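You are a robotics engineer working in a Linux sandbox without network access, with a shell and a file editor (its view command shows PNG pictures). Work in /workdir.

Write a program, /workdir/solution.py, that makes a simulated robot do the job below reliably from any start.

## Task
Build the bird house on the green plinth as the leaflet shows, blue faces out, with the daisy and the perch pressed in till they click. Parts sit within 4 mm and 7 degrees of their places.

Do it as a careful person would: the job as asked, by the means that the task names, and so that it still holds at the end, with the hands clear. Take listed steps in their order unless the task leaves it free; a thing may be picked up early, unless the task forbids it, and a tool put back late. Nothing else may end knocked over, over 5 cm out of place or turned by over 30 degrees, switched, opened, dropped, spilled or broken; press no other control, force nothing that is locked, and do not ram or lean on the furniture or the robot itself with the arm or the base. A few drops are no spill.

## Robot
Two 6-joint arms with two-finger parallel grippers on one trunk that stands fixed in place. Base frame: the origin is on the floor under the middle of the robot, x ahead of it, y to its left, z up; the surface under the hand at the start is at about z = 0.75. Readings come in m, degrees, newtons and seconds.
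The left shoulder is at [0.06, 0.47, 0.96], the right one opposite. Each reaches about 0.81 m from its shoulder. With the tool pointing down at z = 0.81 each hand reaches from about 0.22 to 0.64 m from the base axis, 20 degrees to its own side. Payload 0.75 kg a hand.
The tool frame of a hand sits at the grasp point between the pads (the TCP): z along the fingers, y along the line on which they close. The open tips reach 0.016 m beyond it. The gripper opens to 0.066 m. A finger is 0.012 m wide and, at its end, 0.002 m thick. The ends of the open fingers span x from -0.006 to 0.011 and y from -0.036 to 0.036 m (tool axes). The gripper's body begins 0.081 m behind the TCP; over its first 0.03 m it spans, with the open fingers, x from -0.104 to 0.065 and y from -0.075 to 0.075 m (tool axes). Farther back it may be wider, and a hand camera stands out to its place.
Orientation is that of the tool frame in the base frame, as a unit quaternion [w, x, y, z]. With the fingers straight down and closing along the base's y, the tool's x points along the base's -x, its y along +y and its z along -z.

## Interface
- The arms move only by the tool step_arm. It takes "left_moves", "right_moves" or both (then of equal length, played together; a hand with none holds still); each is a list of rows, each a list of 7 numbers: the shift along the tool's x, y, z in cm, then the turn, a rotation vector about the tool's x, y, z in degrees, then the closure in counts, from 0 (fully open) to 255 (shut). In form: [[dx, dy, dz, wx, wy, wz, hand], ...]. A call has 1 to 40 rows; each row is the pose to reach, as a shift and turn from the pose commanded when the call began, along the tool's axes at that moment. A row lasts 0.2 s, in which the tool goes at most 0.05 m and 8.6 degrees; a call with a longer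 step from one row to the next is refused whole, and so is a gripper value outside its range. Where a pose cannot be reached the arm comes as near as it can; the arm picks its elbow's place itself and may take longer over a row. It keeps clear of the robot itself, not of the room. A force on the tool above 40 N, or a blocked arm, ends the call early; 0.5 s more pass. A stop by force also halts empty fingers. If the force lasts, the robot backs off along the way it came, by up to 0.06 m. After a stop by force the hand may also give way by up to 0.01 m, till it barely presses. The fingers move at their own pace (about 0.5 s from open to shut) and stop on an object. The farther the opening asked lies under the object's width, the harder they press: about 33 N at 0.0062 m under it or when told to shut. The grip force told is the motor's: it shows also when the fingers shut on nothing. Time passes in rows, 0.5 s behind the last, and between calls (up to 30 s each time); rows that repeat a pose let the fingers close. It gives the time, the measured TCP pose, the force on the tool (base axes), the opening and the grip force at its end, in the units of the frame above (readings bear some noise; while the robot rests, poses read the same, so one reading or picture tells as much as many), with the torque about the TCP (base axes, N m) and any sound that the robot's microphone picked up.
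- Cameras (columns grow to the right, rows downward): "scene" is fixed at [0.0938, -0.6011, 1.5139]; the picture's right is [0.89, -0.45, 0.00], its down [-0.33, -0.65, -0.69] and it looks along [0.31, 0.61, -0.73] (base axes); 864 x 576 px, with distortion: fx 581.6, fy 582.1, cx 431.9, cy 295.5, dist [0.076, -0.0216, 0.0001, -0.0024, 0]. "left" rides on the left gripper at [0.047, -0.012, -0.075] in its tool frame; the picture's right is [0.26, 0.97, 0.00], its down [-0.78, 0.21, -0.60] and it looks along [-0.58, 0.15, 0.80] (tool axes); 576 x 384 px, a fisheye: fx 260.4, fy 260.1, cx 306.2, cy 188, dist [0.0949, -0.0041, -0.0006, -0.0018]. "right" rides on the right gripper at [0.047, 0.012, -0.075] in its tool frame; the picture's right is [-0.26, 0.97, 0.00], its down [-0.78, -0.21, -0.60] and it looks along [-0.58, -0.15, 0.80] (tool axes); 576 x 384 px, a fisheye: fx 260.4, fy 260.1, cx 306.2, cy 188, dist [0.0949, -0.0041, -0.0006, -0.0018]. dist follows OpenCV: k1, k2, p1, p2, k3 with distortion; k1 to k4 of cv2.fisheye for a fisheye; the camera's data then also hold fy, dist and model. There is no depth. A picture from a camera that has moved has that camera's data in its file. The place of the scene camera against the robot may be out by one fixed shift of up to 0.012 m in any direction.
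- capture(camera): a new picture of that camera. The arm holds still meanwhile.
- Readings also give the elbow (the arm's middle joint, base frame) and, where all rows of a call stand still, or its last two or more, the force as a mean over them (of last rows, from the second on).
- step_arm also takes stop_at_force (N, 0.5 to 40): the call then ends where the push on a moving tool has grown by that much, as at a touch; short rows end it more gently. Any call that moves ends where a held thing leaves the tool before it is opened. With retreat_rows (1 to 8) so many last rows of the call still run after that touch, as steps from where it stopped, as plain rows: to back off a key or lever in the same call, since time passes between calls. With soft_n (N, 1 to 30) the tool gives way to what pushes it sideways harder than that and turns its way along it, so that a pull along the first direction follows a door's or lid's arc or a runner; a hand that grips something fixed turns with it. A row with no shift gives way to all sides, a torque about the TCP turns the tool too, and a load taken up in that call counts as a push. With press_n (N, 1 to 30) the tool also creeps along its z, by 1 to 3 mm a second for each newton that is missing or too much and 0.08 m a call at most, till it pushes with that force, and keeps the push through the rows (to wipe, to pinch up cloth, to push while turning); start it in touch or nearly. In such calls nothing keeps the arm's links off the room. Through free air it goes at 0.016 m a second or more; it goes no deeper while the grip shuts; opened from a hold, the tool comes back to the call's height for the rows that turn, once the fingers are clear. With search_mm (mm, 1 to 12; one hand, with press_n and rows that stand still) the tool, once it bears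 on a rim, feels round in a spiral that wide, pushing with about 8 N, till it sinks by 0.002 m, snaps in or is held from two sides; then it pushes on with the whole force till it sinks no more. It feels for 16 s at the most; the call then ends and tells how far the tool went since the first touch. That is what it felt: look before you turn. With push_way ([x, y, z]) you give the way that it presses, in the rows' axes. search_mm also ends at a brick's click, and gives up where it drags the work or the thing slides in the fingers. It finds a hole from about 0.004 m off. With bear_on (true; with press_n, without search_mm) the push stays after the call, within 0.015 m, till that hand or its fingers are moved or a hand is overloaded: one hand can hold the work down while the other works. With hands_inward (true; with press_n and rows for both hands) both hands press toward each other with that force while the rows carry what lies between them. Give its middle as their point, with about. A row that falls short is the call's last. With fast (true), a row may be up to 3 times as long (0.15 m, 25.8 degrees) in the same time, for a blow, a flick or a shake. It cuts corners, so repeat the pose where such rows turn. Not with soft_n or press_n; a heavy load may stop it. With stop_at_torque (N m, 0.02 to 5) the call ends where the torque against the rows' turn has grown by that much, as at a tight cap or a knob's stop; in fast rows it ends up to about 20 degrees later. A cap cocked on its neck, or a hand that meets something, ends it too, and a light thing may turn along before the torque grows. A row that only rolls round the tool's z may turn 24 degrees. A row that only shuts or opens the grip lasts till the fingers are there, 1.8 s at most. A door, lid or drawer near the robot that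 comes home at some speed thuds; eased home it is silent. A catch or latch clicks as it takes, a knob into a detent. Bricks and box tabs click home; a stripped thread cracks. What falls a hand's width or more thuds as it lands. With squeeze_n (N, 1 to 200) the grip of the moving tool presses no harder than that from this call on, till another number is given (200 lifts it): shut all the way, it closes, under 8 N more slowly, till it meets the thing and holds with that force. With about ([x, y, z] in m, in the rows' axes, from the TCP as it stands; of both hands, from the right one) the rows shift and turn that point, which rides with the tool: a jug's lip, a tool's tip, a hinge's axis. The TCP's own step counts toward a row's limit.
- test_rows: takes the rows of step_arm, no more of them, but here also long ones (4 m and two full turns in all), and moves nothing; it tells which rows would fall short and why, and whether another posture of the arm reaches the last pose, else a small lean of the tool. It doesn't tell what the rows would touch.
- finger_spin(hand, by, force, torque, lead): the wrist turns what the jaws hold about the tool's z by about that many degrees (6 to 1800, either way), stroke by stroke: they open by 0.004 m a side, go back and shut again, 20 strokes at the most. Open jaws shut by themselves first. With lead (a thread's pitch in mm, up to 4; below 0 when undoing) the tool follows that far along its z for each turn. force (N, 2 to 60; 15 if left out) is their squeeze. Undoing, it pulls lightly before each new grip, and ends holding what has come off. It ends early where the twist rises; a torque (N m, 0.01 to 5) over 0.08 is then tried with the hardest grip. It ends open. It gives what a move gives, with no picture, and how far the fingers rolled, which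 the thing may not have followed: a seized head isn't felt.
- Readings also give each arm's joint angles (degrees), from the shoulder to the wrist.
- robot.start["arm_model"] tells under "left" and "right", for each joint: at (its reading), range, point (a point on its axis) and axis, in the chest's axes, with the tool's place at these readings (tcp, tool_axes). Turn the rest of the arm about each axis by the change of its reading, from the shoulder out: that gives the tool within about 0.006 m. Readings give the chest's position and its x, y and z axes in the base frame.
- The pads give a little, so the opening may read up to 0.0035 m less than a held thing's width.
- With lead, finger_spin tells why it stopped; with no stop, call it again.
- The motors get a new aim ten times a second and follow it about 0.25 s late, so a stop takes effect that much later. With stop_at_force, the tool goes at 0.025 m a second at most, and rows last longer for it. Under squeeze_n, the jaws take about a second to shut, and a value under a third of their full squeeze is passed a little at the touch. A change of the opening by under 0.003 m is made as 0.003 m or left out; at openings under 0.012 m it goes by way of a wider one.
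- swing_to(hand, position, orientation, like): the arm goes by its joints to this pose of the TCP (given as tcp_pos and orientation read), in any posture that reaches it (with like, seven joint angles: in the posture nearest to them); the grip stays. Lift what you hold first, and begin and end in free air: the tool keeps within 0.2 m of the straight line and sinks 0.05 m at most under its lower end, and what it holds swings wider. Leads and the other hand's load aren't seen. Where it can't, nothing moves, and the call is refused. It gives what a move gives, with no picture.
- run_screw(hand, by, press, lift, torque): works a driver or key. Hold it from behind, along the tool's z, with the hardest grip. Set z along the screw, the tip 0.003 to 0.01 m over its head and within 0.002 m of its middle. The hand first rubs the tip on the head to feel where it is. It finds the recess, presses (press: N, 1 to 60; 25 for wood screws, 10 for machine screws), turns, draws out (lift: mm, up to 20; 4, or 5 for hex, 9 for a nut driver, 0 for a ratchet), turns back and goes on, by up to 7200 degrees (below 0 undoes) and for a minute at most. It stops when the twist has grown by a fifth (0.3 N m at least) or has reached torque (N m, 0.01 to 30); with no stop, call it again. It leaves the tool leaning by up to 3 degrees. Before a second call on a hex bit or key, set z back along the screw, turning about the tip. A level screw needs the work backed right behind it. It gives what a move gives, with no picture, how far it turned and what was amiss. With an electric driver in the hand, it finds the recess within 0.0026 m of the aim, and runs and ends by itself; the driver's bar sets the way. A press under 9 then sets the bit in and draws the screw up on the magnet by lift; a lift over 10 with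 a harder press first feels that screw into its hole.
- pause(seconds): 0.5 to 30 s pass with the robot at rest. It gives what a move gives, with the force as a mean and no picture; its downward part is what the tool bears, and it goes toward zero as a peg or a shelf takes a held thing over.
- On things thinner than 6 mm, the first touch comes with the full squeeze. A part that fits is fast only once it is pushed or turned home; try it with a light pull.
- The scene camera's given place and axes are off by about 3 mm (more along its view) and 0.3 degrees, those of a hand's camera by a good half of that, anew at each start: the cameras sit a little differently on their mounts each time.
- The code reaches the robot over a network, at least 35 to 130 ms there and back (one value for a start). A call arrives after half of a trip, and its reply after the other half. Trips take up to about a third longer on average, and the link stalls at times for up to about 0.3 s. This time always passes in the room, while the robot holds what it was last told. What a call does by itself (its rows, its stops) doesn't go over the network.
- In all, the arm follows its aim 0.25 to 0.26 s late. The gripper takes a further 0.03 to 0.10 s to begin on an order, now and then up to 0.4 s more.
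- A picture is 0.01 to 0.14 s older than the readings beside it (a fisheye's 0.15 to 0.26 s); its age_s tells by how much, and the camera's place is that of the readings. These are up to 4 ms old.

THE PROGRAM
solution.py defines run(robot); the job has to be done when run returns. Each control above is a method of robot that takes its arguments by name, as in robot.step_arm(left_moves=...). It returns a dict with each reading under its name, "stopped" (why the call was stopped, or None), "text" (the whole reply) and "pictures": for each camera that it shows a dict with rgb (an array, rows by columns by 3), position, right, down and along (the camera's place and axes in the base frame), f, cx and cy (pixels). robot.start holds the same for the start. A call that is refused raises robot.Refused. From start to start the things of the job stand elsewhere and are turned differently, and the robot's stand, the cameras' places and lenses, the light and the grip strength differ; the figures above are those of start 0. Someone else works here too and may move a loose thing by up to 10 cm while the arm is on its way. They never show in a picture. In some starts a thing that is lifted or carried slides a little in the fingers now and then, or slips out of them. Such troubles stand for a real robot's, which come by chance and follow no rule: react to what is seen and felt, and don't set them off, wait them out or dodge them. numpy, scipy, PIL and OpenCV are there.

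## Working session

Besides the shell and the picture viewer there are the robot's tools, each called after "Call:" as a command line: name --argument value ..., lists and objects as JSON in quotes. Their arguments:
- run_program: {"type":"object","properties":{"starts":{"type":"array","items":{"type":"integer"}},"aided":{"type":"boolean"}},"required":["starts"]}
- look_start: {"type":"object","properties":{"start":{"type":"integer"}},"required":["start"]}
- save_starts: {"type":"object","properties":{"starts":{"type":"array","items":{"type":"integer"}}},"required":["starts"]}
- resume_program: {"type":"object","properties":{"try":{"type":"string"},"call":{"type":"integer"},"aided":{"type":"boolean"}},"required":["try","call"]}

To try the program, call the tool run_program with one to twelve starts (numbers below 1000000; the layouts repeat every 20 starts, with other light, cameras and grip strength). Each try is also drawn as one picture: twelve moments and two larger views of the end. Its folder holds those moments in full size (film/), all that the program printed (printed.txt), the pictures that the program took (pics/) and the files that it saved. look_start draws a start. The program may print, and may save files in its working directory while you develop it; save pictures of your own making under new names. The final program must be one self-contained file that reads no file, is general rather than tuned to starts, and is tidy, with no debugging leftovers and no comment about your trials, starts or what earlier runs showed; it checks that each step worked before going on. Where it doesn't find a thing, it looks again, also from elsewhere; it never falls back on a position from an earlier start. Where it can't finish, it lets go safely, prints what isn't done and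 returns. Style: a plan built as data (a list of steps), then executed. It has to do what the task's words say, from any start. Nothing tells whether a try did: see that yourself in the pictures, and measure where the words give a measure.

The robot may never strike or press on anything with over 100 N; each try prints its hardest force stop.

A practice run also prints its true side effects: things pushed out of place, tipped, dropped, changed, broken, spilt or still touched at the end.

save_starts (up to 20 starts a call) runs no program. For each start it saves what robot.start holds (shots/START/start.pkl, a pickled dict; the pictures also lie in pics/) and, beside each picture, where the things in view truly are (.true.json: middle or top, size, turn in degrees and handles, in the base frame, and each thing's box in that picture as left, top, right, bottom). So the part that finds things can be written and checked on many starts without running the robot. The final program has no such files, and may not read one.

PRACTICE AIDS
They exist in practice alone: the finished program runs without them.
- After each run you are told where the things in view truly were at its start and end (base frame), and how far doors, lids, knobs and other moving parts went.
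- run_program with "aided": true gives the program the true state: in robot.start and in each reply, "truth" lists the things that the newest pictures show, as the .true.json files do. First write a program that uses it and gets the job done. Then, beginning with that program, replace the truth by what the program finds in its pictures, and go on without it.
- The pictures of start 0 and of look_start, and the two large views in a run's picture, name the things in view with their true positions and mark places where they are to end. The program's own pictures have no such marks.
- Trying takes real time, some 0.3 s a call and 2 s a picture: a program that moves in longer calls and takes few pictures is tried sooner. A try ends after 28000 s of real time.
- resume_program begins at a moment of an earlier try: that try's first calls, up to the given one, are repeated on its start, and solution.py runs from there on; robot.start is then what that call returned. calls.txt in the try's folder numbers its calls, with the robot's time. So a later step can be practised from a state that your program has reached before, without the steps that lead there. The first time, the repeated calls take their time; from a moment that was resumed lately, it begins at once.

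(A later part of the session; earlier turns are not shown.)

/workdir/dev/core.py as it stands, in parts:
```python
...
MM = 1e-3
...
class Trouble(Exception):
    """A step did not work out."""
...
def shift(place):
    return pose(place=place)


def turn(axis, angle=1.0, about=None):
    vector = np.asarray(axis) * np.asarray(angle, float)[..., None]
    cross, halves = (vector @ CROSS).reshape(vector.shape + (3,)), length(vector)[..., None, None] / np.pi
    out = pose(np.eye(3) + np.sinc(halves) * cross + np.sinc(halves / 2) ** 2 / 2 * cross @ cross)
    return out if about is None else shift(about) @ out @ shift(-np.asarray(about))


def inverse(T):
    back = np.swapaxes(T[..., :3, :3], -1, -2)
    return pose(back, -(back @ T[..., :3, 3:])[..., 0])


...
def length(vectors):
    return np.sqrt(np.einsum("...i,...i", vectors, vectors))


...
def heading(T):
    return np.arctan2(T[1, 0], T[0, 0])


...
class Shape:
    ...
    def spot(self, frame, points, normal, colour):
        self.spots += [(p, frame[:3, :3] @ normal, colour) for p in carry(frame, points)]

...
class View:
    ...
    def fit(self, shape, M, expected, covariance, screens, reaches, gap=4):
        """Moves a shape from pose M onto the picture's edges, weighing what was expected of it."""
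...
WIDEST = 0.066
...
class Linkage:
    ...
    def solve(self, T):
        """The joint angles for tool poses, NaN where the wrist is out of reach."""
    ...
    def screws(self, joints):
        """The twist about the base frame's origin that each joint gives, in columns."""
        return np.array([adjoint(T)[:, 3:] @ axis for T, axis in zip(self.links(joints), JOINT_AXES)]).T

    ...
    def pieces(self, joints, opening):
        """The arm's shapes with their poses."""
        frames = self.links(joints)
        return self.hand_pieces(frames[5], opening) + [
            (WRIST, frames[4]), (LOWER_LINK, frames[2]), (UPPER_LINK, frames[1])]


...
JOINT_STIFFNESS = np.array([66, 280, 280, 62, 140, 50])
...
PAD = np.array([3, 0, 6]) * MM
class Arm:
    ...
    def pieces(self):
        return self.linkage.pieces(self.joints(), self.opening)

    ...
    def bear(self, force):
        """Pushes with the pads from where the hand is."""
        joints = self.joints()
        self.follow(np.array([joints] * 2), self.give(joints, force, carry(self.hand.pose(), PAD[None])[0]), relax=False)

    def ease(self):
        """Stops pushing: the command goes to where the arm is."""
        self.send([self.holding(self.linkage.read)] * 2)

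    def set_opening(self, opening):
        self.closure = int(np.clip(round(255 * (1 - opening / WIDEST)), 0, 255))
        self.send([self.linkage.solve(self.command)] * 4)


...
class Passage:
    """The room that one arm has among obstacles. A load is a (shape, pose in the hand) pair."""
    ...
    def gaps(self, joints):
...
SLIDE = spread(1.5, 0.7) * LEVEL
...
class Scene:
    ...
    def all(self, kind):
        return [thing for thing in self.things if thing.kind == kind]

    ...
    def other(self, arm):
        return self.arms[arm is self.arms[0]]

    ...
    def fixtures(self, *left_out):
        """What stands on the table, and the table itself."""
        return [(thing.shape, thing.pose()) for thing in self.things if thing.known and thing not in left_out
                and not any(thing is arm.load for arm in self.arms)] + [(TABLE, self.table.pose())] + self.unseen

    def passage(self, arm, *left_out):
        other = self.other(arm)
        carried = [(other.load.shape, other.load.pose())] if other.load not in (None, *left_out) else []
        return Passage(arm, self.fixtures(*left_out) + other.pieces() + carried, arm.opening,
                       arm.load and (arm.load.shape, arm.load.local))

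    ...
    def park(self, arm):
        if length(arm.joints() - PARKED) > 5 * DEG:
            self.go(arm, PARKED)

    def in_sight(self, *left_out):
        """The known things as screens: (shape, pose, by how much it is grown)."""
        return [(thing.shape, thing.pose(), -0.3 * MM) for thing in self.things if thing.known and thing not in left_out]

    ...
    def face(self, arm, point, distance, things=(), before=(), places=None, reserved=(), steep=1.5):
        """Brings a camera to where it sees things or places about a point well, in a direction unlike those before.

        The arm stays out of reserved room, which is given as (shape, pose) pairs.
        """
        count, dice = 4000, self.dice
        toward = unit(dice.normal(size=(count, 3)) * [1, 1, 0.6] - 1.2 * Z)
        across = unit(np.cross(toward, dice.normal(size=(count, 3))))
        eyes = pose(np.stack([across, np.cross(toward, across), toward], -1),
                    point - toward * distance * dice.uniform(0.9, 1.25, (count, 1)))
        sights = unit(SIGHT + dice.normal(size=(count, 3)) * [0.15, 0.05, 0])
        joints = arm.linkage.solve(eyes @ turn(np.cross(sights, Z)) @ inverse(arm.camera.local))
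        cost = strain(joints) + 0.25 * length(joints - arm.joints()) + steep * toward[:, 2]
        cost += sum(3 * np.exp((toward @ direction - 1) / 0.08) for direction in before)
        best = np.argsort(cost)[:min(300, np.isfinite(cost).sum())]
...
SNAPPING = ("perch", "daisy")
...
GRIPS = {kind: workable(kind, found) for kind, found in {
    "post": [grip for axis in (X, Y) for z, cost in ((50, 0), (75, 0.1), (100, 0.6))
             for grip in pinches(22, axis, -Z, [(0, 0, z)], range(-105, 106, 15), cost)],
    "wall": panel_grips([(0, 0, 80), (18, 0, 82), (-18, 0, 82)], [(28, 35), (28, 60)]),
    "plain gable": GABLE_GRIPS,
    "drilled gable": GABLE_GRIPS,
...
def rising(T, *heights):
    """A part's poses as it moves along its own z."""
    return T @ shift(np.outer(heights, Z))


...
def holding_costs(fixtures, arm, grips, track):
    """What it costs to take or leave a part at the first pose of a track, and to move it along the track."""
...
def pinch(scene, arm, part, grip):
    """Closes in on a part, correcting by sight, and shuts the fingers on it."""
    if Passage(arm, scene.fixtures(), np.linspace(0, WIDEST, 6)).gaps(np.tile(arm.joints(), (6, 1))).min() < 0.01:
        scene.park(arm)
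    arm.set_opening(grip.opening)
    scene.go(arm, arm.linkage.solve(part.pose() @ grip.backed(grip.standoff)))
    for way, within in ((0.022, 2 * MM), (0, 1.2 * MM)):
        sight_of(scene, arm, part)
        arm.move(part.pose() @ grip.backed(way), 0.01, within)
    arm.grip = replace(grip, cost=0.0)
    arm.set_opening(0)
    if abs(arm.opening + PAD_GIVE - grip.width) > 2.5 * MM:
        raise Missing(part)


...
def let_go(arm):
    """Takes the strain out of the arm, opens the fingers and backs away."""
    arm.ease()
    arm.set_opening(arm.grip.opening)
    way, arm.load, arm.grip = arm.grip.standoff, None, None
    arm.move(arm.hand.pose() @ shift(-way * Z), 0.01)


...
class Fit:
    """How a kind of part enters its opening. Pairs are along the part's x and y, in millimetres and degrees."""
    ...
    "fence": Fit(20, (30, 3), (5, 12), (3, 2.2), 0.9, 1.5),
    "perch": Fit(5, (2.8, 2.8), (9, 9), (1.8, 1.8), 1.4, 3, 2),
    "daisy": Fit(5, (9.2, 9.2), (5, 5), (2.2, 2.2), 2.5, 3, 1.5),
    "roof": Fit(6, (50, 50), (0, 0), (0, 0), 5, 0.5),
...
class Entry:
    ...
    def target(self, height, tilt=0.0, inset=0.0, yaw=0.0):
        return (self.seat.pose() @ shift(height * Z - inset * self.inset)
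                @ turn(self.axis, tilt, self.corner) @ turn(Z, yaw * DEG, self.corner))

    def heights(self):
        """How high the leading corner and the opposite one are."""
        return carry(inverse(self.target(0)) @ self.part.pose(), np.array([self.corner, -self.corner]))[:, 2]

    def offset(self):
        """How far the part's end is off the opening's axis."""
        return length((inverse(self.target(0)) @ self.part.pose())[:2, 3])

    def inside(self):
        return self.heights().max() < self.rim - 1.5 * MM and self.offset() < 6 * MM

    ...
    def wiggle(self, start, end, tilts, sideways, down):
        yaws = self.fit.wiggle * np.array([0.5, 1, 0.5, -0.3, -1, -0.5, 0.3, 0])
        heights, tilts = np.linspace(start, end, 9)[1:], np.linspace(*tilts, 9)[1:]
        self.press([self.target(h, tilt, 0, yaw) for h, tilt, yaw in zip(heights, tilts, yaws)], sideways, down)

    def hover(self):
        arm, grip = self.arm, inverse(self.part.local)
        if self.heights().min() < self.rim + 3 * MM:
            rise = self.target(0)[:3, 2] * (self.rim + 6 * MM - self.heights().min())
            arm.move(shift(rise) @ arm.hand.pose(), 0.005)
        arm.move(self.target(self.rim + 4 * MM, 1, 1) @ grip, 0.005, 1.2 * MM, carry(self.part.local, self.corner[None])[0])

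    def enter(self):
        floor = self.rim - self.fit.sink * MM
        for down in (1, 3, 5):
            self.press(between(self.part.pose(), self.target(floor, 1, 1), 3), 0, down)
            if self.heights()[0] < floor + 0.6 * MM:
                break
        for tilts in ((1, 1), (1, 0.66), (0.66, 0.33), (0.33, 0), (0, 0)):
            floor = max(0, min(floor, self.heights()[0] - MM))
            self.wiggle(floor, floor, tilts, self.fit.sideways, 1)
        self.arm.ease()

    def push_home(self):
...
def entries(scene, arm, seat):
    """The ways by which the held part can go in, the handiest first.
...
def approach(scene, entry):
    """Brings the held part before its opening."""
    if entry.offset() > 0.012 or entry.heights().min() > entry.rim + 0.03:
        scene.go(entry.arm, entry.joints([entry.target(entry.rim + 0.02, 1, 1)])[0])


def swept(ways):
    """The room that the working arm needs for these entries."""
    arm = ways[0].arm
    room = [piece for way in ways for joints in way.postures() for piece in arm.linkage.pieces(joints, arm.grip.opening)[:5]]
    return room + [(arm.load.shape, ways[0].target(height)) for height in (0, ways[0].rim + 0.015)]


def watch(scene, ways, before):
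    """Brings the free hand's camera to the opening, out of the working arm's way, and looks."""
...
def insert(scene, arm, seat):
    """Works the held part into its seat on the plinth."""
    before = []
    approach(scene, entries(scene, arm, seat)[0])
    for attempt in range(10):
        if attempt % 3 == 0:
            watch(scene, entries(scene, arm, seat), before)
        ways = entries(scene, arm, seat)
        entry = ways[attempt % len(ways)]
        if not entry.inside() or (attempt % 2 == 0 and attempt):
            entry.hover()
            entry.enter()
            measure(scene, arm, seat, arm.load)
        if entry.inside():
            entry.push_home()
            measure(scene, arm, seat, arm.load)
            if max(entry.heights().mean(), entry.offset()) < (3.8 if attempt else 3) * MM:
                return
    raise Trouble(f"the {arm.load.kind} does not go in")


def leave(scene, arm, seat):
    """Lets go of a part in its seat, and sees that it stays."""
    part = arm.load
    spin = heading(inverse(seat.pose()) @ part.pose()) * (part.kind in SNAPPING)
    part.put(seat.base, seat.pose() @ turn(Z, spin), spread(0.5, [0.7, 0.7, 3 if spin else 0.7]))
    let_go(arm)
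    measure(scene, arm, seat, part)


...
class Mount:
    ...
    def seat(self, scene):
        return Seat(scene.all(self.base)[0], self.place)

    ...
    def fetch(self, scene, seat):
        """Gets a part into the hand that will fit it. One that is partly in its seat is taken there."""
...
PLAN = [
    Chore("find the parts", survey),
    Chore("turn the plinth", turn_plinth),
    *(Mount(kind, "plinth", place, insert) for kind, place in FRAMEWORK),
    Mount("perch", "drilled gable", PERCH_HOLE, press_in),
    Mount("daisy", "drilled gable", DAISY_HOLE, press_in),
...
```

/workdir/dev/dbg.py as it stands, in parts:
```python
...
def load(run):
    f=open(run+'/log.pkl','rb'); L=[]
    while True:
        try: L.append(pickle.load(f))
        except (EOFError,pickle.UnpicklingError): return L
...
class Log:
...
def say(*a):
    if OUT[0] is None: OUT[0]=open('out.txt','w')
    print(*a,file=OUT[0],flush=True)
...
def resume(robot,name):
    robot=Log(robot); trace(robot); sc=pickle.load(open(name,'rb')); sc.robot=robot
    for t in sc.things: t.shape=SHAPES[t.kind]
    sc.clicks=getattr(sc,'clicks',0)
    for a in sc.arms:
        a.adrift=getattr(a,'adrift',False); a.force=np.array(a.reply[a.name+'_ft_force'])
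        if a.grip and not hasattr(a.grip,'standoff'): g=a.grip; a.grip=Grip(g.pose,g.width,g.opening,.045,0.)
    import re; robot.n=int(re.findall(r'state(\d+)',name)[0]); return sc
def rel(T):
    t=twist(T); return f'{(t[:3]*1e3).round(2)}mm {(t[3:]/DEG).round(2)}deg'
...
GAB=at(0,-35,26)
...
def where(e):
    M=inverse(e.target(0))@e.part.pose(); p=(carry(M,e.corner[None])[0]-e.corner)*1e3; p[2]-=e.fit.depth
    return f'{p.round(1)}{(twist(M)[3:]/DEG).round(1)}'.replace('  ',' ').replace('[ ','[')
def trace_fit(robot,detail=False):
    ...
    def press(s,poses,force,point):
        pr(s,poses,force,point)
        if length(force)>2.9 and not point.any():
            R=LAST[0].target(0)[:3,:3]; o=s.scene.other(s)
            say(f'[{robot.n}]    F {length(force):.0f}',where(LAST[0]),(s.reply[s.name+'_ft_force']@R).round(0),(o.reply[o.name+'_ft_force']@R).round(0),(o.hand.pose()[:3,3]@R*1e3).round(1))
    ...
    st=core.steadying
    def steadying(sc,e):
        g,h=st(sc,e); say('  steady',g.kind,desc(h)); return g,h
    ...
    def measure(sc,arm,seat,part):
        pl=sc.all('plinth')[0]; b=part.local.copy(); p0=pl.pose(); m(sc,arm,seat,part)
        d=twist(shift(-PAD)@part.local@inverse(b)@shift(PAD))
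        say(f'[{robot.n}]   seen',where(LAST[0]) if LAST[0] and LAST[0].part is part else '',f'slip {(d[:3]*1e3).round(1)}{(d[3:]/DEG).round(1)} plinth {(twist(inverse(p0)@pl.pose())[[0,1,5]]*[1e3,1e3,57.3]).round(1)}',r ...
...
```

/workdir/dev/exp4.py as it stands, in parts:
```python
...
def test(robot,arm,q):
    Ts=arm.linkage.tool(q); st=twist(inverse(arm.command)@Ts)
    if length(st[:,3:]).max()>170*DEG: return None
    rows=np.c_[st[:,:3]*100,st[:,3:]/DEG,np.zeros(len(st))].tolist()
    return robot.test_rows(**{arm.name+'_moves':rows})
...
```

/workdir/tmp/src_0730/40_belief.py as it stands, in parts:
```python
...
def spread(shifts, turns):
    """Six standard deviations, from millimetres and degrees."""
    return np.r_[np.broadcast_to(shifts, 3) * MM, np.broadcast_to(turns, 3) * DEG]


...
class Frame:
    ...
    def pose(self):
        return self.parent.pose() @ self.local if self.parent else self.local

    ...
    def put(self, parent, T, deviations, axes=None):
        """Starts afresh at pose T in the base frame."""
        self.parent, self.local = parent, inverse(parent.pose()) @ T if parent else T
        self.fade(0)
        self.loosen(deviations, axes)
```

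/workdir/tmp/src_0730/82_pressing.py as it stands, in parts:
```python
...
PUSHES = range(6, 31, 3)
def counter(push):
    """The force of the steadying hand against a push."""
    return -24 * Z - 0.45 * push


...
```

```bash
cd /workdir
python3 - <<'E'
import sys; sys.path.insert(0,'tmp'); from ed import sub
s=open('src/82_pressing.py').read()
a=s.index('def steadying'); 
new='''def steadying(scene, ways):
    """A gable, and a grip by which the free hand can hold it while the other works on these entries.

    The robot keeps the arms' commands apart, and these lie well beyond the hands when they push.
    """
    arm, holder, hole = ways[0].arm, scene.other(ways[0].arm), ways[0].target(0)
    push, joints = -24 * hole[:3, 2], ways[0].joints([hole])[0]
    give = arm.give(joints, push, hole[:3, 3])
    reserved = [piece for share in (0, 0.5, 1) for piece in arm.linkage.pieces(joints + share * give, arm.opening)[:5]]
    needed, options = swept(ways), []
    for gable in scene.all("drilled gable") + scene.all("plain gable"):
        grips = GRIPS[gable.kind]
        costs = holding_costs(scene.fixtures(gable), holder, grips, gable.pose()[None]) + grips.cost
        for index in zip(*np.nonzero(np.isfinite(costs))):
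            grip = grips[index]
            hands = gable.pose() @ rising(grip.pose, 0, -grip.standoff)
            joints = holder.linkage.solve(hands)
            pushing = joints[0] + holder.give(joints[0], counter(push), hands[0, :3, 3])
            if Passage(holder, needed, grip.opening).gaps(joints).min() > 0.01:
                gap = Passage(holder, reserved, grip.width).gaps(np.array([joints[0], pushing])).min()
                options.append((costs[index] + 6 * np.exp(-gap / 0.012), gable, grip))
    if not options:
        raise Trouble(f"the {holder.name} hand finds no place to hold the house")
    return min(options, key=lambda option: option[0])[1:]


def press_home(scene, entry):
    """Pushes harder step by step, till the part clicks or skids."""
    arm, holder, heard = entry.arm, scene.other(entry.arm), scene.clicks
    way, start = -entry.target(0)[:3, 2], entry.part.pose()

    def push(force):
        holder.bear(counter(force * way))
        arm.press([entry.part.pose() @ shift(-MM * Z)] * 2, force * way, np.zeros(3))

    for force in PUSHES:
        push(force)
        moved = (inverse(start) @ entry.part.pose())[:3, 3]
        if scene.clicks > heard or moved[2] < -0.022 or length(moved[:2]) > 0.005:
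            break
    push(force / 3)


def try_entry(scene, entry):
    """Brings the part into its hole and presses, while the other hand holds the house."""
    arm, holder, (plinth,) = entry.arm, scene.other(entry.arm), scene.all("plinth")
    holder.bear(counter(-PUSHES[0] * entry.target(0)[:3, 2]))
    measure(scene, arm, entry.seat, entry.part)
    stand = holder.hand.pose() @ shift(PAD)
    with suppress(Trouble):
        entry.hover()
        entry.enter()
        if entry.offset() < 6 * MM:
            press_home(scene, entry)
    arm.ease()
    slid = (holder.hand.pose() @ shift(PAD) - stand)[:3, 3] * [1, 1, 0]
    plinth.put(scene.table, shift(slid) @ plinth.pose(), SLIDE)


def press_in(scene, arm, seat):
    """Presses the held part into its hole in the gable till it is heard to click."""
    before, heard = [], scene.clicks
    approach(scene, entries(scene, arm, seat)[0])
    for _ in range(2):
        for _ in range(2):
            watch(scene, entries(scene, arm, seat), before)
        ways = entries(scene, arm, seat)
        ways[0].hover()
        pinch(scene, scene.other(arm), *steadying(scene, ways))
        for entry in (ways * 3)[:3]:
            if scene.clicks == heard:
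                try_entry(scene, entry)
        let_go(scene.other(arm))
        if scene.clicks > heard:
            return
    raise Trouble(f"the {arm.load.kind} does not click in")
'''
open('src/82_pressing.py','w').write(s[:a]+new)
sub('80','''            self.wiggle(floor, floor, tilts, self.fit.sideways, 1)
        self.arm.ease()
''','''            self.wiggle(floor, floor, tilts, self.fit.sideways, 1)
''')
sub('80','''    "perch": Fit(5, (2.8, 2.8), (9, 9), (1.8, 1.8), 1.4, 3, 2),
    "daisy": Fit(5, (9.2, 9.2), (5, 5), (2.2, 2.2), 2.5, 3, 1.5),''','''    "perch": Fit(5, (2.8, 2.8), (9, 9), (2.7, 2.7), 3, 3, 2),
    "daisy": Fit(5, (9.2, 9.2), (5, 5), (2.7, 2.7), 3.5, 3, 2),''')
sub('80','''    """Works the held part into its seat on the plinth."""
''','''    """Works the held part into its seat on the plinth.

    A part that sticks deep in is let go, to be taken anew: a pull on it would lift the house.
    """
''')
sub('80','''        if not entry.inside() or (attempt % 2 == 0 and attempt):
            entry.hover()
            entry.enter()
            measure(scene, arm, seat, arm.load)
''','''        stuck = entry.inside() and attempt and attempt % 2 == 0
        if stuck and entry.heights().max() < entry.rim - 0.025:
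            return
        if stuck or not entry.inside():
            entry.hover()
            entry.enter()
            arm.ease()
            measure(scene, arm, seat, arm.load)
''')
sub('80','''    spin = heading(inverse(seat.pose()) @ part.pose()) * (part.kind in SNAPPING)
    part.put(seat.base, seat.pose() @ turn(Z, spin), spread(0.5, [0.7, 0.7, 3 if spin else 0.7]))
''','''    M = inverse(seat.pose()) @ part.pose()
    spin, fall = (heading(M), 0) if part.kind in SNAPPING else (0, max(M[2, 3] - 2 * MM, 0) / 2)
    part.put(seat.base, seat.pose() @ shift(fall * Z) @ turn(Z, spin), spread([0.5, 0.5, 0.5 + fall / MM], [0.7, 0.7, 3 if spin else 0.7]))
''')
sub('70','''    def in_sight(self''','''    def open_hand(self, arm, opening=WIDEST):
        """Sets the opening of an empty hand, which first gets out of a tight spot."""
        room = Passage(arm, self.passage(arm).obstacles, np.linspace(0, WIDEST, 6))
        if room.gaps(np.tile(arm.joints(), (6, 1))).min() < 0.01:
            self.park(arm)
        arm.set_opening(opening)

    def in_sight(self''')
sub('70','''        count, dice = 4000, self.dice
''','''        if arm.closure and not arm.grip:
            self.open_hand(arm)
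        count, dice = 4000, self.dice
''')
sub('78','''    if Passage(arm, scene.fixtures(), np.linspace(0, WIDEST, 6)).gaps(np.tile(arm.joints(), (6, 1))).min() < 0.01:
        scene.park(arm)
    arm.set_opening(grip.opening)
''','''    scene.open_hand(arm, grip.opening)
''')
E
grep -n "def put" -A6 src/40_belief.py; grep -n "def spread" -A5 src/*.py
cat > dev/exp10.py <<'E'
from dbg import *
def run(robot):
    sc=resume(robot,'/workdir/runs/042_start30/state488.pkl'); robot=sc.robot
    step=PLAN[10]; seat=step.seat(sc); way=step.fetch(sc,seat); arm=way.arm; holder=sc.other(arm); seat.local=seat.local@way.symmetry
    before=[]
    approach(sc,entries(sc,arm,seat)[0])
    for _ in range(2):
        watch(sc,entries(sc,arm,seat),before); e=entries(sc,arm,seat)[0]; say(robot.n,where(e),rel(inverse(GAB)@seat.base.local))
    ways=entries(sc,arm,seat); e=ways[0]; e.hover()
    pinch(sc,holder,*steadying(sc,ways)); w=-e.target(0)[:3,2]
    holder.bear(counter(6*w))
    J=arm.linkage.screws(arm.joints()); p=e.target(0)[:3,3]; R=e.target(0)[:3,:3]
    Jp=np.array([J.T@np.r_[f,np.cross(p,f)] for f in R.T]); say('C mm/N',(Jp/JOINT_STIFFNESS@Jp.T*1e3).round(2).tolist(), 'up',R[2].round(2))
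    def tip(): return ((inverse(seat.pose()@home)@e.part.pose())[:3,3]*1e3-[0,0,5]).round(1)
    for k,off in enumerate([(0,0,0),(0,0,0),(1.5,0,0),(-1.5,0,0),(0,1.5,0),(0,-1.5,0),(0,0,1.5),(0,0,-1.5),(0,2.5,0),(0,-2.5,0),(0,6,0),(0,0,0)]):
        measure(sc,arm,seat,e.part); home=shift(-np.array(off)*MM); seat.local=seat.local@inverse(home)
        e=ways[k%len(ways)]; e.hover(); a=tip(); e.enter(); b=tip()
        T=e.part.pose()@shift(-MM*Z); side=np.cross(Z,w); out=[]
        for f in (3,-3): arm.press([T]*3,4*w+f*side,np.zeros(3)); out.append(tip())
        arm.ease(); seat.local=seat.local@home
        say(f'T{robot.n}',off,e.sides[:2].round(1),'hover',a,'in',b,'test',*out,'play',length(out[0]-out[1]).round(1),rel(inverse(GAB)@seat.base.local),rel(arm.grip.pose@e.part.local))
    h=sc.clicks; try_entry(sc,ways[0]); say('T click',sc.clicks-h)
E
./build.py dev exp10
```

```text
71:    def put(self, parent, T, deviations, axes=None):
72-        """Starts afresh at pose T in the base frame."""
73-        self.parent, self.local = parent, inverse(parent.pose()) @ T if parent else T
74-        self.fade(0)
75-        self.loosen(deviations, axes)
src/40_belief.py:3:def spread(shifts, turns):
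src/40_belief.py-4-    """Six standard deviations, from millimetres and degrees."""
src/40_belief.py-5-    return np.r_[np.broadcast_to(shifts, 3) * MM, np.broadcast_to(turns, 3) * DEG]
src/40_belief.py-6-
src/40_belief.py-7-
src/40_belief.py-8-class Belief:
2401 lines
```

Call:
resume_program --try "042_start30" --call 488 --aided true

```text
start 30: the program ran to its end; ended at 1381 s after 268 calls; force stops 0; side effects: house back is still touched; house perch is still touched; picture: runs/045_start30/film.png
truly, at the start (base frame, m): bird house plinth middle [0.404, 0.037, 0.763], turned -85.0 degrees; grooved post middle [0.364, 0.295, 0.82], turned -84.0 degrees; grooved post middle [0.443, 0.304, 0.82], turned 6.0 degrees; grooved post middle [0.371, 0.231, 0.82], turned -84.0 degrees; grooved post middle [0.45, 0.24, 0.82], turned -174.0 degrees; side wall middle [0.318, 0.411, 0.81], turned -84.0 degrees; side wall middle [0.366, 0.416, 0.81], turned -84.0 degrees; drilled gable middle [0.418, 0.422, 0.841], turned -84.0 degrees; plain gable middle [0.463, 0.427, 0.841], turned -84.0 degrees; picket fence middle [0.42, -0.335, 0.792], turned -90.0 degrees; picket fence middle [0.473, -0.335, 0.792], turned -90.0 degrees; pitched roof middle [0.435, -0.175, 0.809], turned -90.0 degrees; daisy ring middle [0.319, -0.392, 0.765], turned 78.0 degrees; perch peg middle [0.386, -0.413, 0.758], turned -97.0 degrees; parts board middle [0.415, -0.235, 0.761], turned -90.0 degrees; leaflet middle [0.65, -0.19, 0.883], turned -90.0 degrees
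truly, at the end (base frame, m): bird house plinth middle [0.369, 0.056, 0.763], turned -15.0 degrees; grooved post middle [0.408, 0.009, 0.814], turned 74.0 degrees; grooved post middle [0.434, 0.105, 0.814], turned 166.0 degrees; grooved post middle [0.311, 0.036, 0.814], turned -15.0 degrees; grooved post middle [0.337, 0.131, 0.814], turned -105.0 degrees; side wall middle [0.324, 0.084, 0.823], turned -105.0 degrees; side wall middle [0.422, 0.057, 0.823], turned 74.0 degrees; drilled gable middle [0.359, 0.024, 0.857], turned -15.0 degrees; plain gable middle [0.384, 0.117, 0.854], turned 165.0 degrees; picket fence middle [0.42, -0.335, 0.792], turned -90.0 degrees; picket fence middle [0.473, -0.335, 0.792], turned -90.0 degrees; pitched roof middle [0.435, -0.175, 0.809], turned -90.0 degrees; daisy ring middle [0.319, -0.392, 0.765], turned 78.0 degrees; perch peg middle [0.353, 0.002, 0.804], turned -14.0 degrees; parts board middle [0.415, -0.235, 0.761], turned -90.0 degrees; parts board middle [0.399, 0.34, 0.765], turned -84.0 degrees
```

```bash
cd /workdir; grep '^T\|C mm' runs/045_start30/out.txt | head -60; ls runs | tail -8
```

```text
C mm/N [[4.11, 1.6, 1.21], [1.6, 2.59, -0.25], [1.21, -0.25, 1.07]] up [-0.5   0.87 -0.  ]
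T543 (0, 0, 0) [-1.1  0.9] hover [ 3.1 -2.2  5. ] in [-1.4  0.9 -3.7] test [-1.7  0.8 -3.9] [ 1.3  2.6 -3.8] play 3.5 [-1.03 -0.38  1.02]mm [0.19 0.04 0.17]deg [ 1.05 -3.03 -3.25]mm [-2.29 -0.81 -0.71]deg
T557 (0, 0, 0) [-1.4  0. ] hover [4.1 0.4 4.6] in [-2.3 -0.7 -3.3] test [-2.5 -0.8 -3.3] [ 0.3  1.2 -3.5] play 3.4 [-0.1   0.75  2.62]mm [ 0.01  0.26 -0.12]deg [ 0.94 -2.61 -2.82]mm [-1.5  -0.59 -0.71]deg
T575 (1.5, 0, 0) [-0.7  1.2] hover [ 3.2 -3.6  5.3] in [ 2.   1.6 -2.7] test [ 1.7  1.2 -2.8] [ 2.5  1.7 -2.6] play 1.0 [-0.14  0.9   3.93]mm [ 0.09 -0.26 -0.34]deg [ 0.89 -2.36 -2.09]mm [-0.77 -0.41 -0.71]deg
T591 (-1.5, 0, 0) [-0.2  1.4] hover [-1.7 -3.7  5.4] in [ 3.2  6.  -1.2] test [ 3.   5.7 -1.3] [ 7.   8.2 -1.3] play 4.7 [0.3  0.97 4.5 ]mm [ 0.1   2.08 -0.25]deg [ 0.8  -2.24 -1.67]mm [-0.55 -0.3  -0.72]deg
T607 (0, 1.5, 0) [0.7 1.2] hover [-2.3 -1.5  3.8] in [ 1.3  2.8 -2. ] test [ 0.1  1.5 -2.2] [ 1.4  2.3 -2.2] play 1.5 [1.07 0.95 0.93]mm [-0.05  0.28  0.06]deg [ 0.66 -1.83 -1.5 ]mm [ 0.08 -0.09 -0.73]deg
T624 (0, -1.5, 0) [-1.1  0.9] hover [ 3.2 -4.3  5.1] in [-0.7 -1.3 -2.4] test [-1.  -2.6 -2.6] [ 0.4 -1.1 -3.1] play 2.1 [1.27 0.98 2.26]mm [0.16 1.65 0.28]deg [ 0.59 -1.71 -1.38]mm [ 0.33  0.01 -0.73]deg
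T639 (0, 0, 1.5) [-1.4  0. ] hover [ 3.6 -0.9  6.7] in [-3.3 -2.5 -2.2] test [-3.3 -2.6 -2.2] [-0.3 -1.  -1.9] play 3.4 [1.16 1.01 1.59]mm [0.4  0.7  0.31]deg [ 0.54 -1.59 -0.93]mm [ 0.79  0.19 -0.73]deg
T655 (0, 0, -1.5) [-0.7  1.2] hover [ 1.5 -2.7  3.5] in [ 0.6  1.8 -3.4] test [ 0.4  1.1 -3.6] [ 1.3  1.6 -3.4] play 1.0 [1.08 0.97 2.22]mm [ 0.73 -0.78  0.26]deg [ 0.67 -2.1  -0.2 ]mm [ 0.91  0.21 -0.74]deg
T675 (0, 2.5, 0) [-0.2  1.4] hover [0.9 0.4 4.8] in [ 4.6  8.4 -1.3] test [ 3.7  7.6 -1.7] [11.7 14.9 -1.6] play 10.8 [1.34 0.89 4.63]mm [0.53 1.63 0.43]deg [ 0.68 -2.03 -0.07]mm [ 1.11  0.26 -0.73]deg
T695 (0, -2.5, 0) [0.7 1.2] hover [ 0.7 -4.4  6.3] in [ 8.   5.4 -1.9] test [ 7.   4.3 -2. ] [11.2  8.2 -1.9] play 5.7 [1.23 1.02 1.31]mm [0.35 0.5  0.26]deg [ 0.21 -0.52  0.01]mm [ 3.07  0.85 -0.74]deg
T712 (0, 6, 0) [-1.1  0.9] hover [3.5 3.9 5. ] in [-1.   6.1 -1.2] test [-1.1  5.7 -1.3] [ 8.6 12.6 -0.6] play 11.9 [1.33 0.94 1.07]mm [0.63 0.46 0.14]deg [ 0.13 -0.21  0.11]mm [ 3.52  0.97 -0.74]deg
T730 (0, 0, 0) [-1.4  0. ] hover [3.7 0.6 4.5] in [-3.1 -2.7 -3.1] test [-3.2 -3.  -3.3] [-0.6 -0.8 -3.4] play 3.4 [1.29 0.88 0.84]mm [0.74 0.06 0.22]deg [0.08 0.07 0.23]mm [ 4.05  1.07 -0.74]deg
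T click 1
042_start28
042_start30
042_start31
042_start32
042_start33
043_start30
044_start30
045_start30
```

```bash
cd /workdir; cat src/82*; cat dev/exp10.py; wc -l src/*
```

```text
# ---------------------------------------------------------------------------------------- push fits
# The house is too light to stand against the push. So the free hand takes a gable by its top, bears
# down on it and pushes back.

PUSHES = range(6, 31, 3)


def counter(push):
    """The force of the steadying hand against a push."""
    return -24 * Z - 0.45 * push


def steadying(scene, ways):
    """A gable, and a grip by which the free hand can hold it while the other works on these entries.

    The robot keeps the arms' commands apart, and these lie well beyond the hands when they push.
    """
    arm, holder, hole = ways[0].arm, scene.other(ways[0].arm), ways[0].target(0)
    push, joints = -24 * hole[:3, 2], ways[0].joints([hole])[0]
    give = arm.give(joints, push, hole[:3, 3])
    reserved = [piece for share in (0, 0.5, 1) for piece in arm.linkage.pieces(joints + share * give, arm.opening)[:5]]
    needed, options = swept(ways), []
    for gable in scene.all("drilled gable") + scene.all("plain gable"):
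        grips = GRIPS[gable.kind]
        costs = holding_costs(scene.fixtures(gable), holder, grips, gable.pose()[None]) + grips.cost
        for index in zip(*np.nonzero(np.isfinite(costs))):
            grip = grips[index]
            hands = gable.pose() @ rising(grip.pose, 0, -grip.standoff)
            joints = holder.linkage.solve(hands)
            pushing = joints[0] + holder.give(joints[0], counter(push), hands[0, :3, 3])
            if Passage(holder, needed, grip.opening).gaps(joints).min() > 0.01:
                gap = Passage(holder, reserved, grip.width).gaps(np.array([joints[0], pushing])).min()
                options.append((costs[index] + 6 * np.exp(-gap / 0.012), gable, grip))
    if not options:
        raise Trouble(f"the {holder.name} hand finds no place to hold the house")
    return min(options, key=lambda option: option[0])[1:]


def press_home(scene, entry):
    """Pushes harder step by step, till the part clicks or skids."""
    arm, holder, heard = entry.arm, scene.other(entry.arm), scene.clicks
    way, start = -entry.target(0)[:3, 2], entry.part.pose()

    def push(force):
        holder.bear(counter(force * way))
        arm.press([entry.part.pose() @ shift(-MM * Z)] * 2, force * way, np.zeros(3))

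    for force in PUSHES:
        push(force)
        moved = (inverse(start) @ entry.part.pose())[:3, 3]
        if scene.clicks > heard or moved[2] < -0.022 or length(moved[:2]) > 0.005:
            break
    push(force / 3)


def try_entry(scene, entry):
    """Brings the part into its hole and presses, while the other hand holds the house."""
    arm, holder, (plinth,) = entry.arm, scene.other(entry.arm), scene.all("plinth")
    holder.bear(counter(-PUSHES[0] * entry.target(0)[:3, 2]))
    measure(scene, arm, entry.seat, entry.part)
    stand = holder.hand.pose() @ shift(PAD)
    with suppress(Trouble):
        entry.hover()
        entry.enter()
        if entry.offset() < 6 * MM:
            press_home(scene, entry)
    arm.ease()
    slid = (holder.hand.pose() @ shift(PAD) - stand)[:3, 3] * [1, 1, 0]
    plinth.put(scene.table, shift(slid) @ plinth.pose(), SLIDE)


def press_in(scene, arm, seat):
    """Presses the held part into its hole in the gable till it is heard to click."""
    before, heard = [], scene.clicks
    approach(scene, entries(scene, arm, seat)[0])
    for _ in range(2):
        for _ in range(2):
            watch(scene, entries(scene, arm, seat), before)
        ways = entries(scene, arm, seat)
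        ways[0].hover()
        pinch(scene, scene.other(arm), *steadying(scene, ways))
        for entry in (ways * 3)[:3]:
            if scene.clicks == heard:
                try_entry(scene, entry)
        let_go(scene.other(arm))
        if scene.clicks > heard:
            return
    raise Trouble(f"the {arm.load.kind} does not click in")
from dbg import *
def run(robot):
    sc=resume(robot,'/workdir/runs/042_start30/state488.pkl'); robot=sc.robot
    step=PLAN[10]; seat=step.seat(sc); way=step.fetch(sc,seat); arm=way.arm; holder=sc.other(arm); seat.local=seat.local@way.symmetry
    before=[]
    approach(sc,entries(sc,arm,seat)[0])
    for _ in range(2):
        watch(sc,entries(sc,arm,seat),before); e=entries(sc,arm,seat)[0]; say(robot.n,where(e),rel(inverse(GAB)@seat.base.local))
    ways=entries(sc,arm,seat); e=ways[0]; e.hover()
    pinch(sc,holder,*steadying(sc,ways)); w=-e.target(0)[:3,2]
    holder.bear(counter(6*w))
    J=arm.linkage.screws(arm.joints()); p=e.target(0)[:3,3]; R=e.target(0)[:3,:3]
    Jp=np.array([J.T@np.r_[f,np.cross(p,f)] for f in R.T]); say('C mm/N',(Jp/JOINT_STIFFNESS@Jp.T*1e3).round(2).tolist(), 'up',R[2].round(2))
    def tip(): return ((inverse(seat.pose()@home)@e.part.pose())[:3,3]*1e3-[0,0,5]).round(1)
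    for k,off in enumerate([(0,0,0),(0,0,0),(1.5,0,0),(-1.5,0,0),(0,1.5,0),(0,-1.5,0),(0,0,1.5),(0,0,-1.5),(0,2.5,0),(0,-2.5,0),(0,6,0),(0,0,0)]):
        measure(sc,arm,seat,e.part); home=shift(-np.array(off)*MM); seat.local=seat.local@inverse(home)
        e=ways[k%len(ways)]; e.hover(); a=tip(); e.enter(); b=tip()
        T=e.part.pose()@shift(-MM*Z); side=np.cross(Z,w); out=[]
        for f in (3,-3): arm.press([T]*3,4*w+f*side,np.zeros(3)); out.append(tip())
        arm.ease(); seat.local=seat.local@home
        say(f'T{robot.n}',off,e.sides[:2].round(1),'hover',a,'in',b,'test',*out,'play',length(out[0]-out[1]).round(1),rel(inverse(GAB)@seat.base.local),rel(arm.grip.pose@e.part.local))
    h=sc.clicks; try_entry(sc,ways[0]); say('T click',sc.clicks-h)
    38 src/00_head.py
    73 src/10_geometry.py
   258 src/20_shapes.py
   243 src/30_vision.py
    75 src/40_belief.py
   110 src/50_linkage.py
   150 src/60_arm.py
   112 src/65_planning.py
   244 src/70_scene.py
   133 src/72_search.py
    78 src/74_survey.py
   213 src/76_grips.py
    56 src/78_handling.py
    84 src/79_plinth.py
   214 src/80_fitting.py
    88 src/82_pressing.py
    81 src/85_recovery.py
   117 src/90_plan.py
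  2367 total
```

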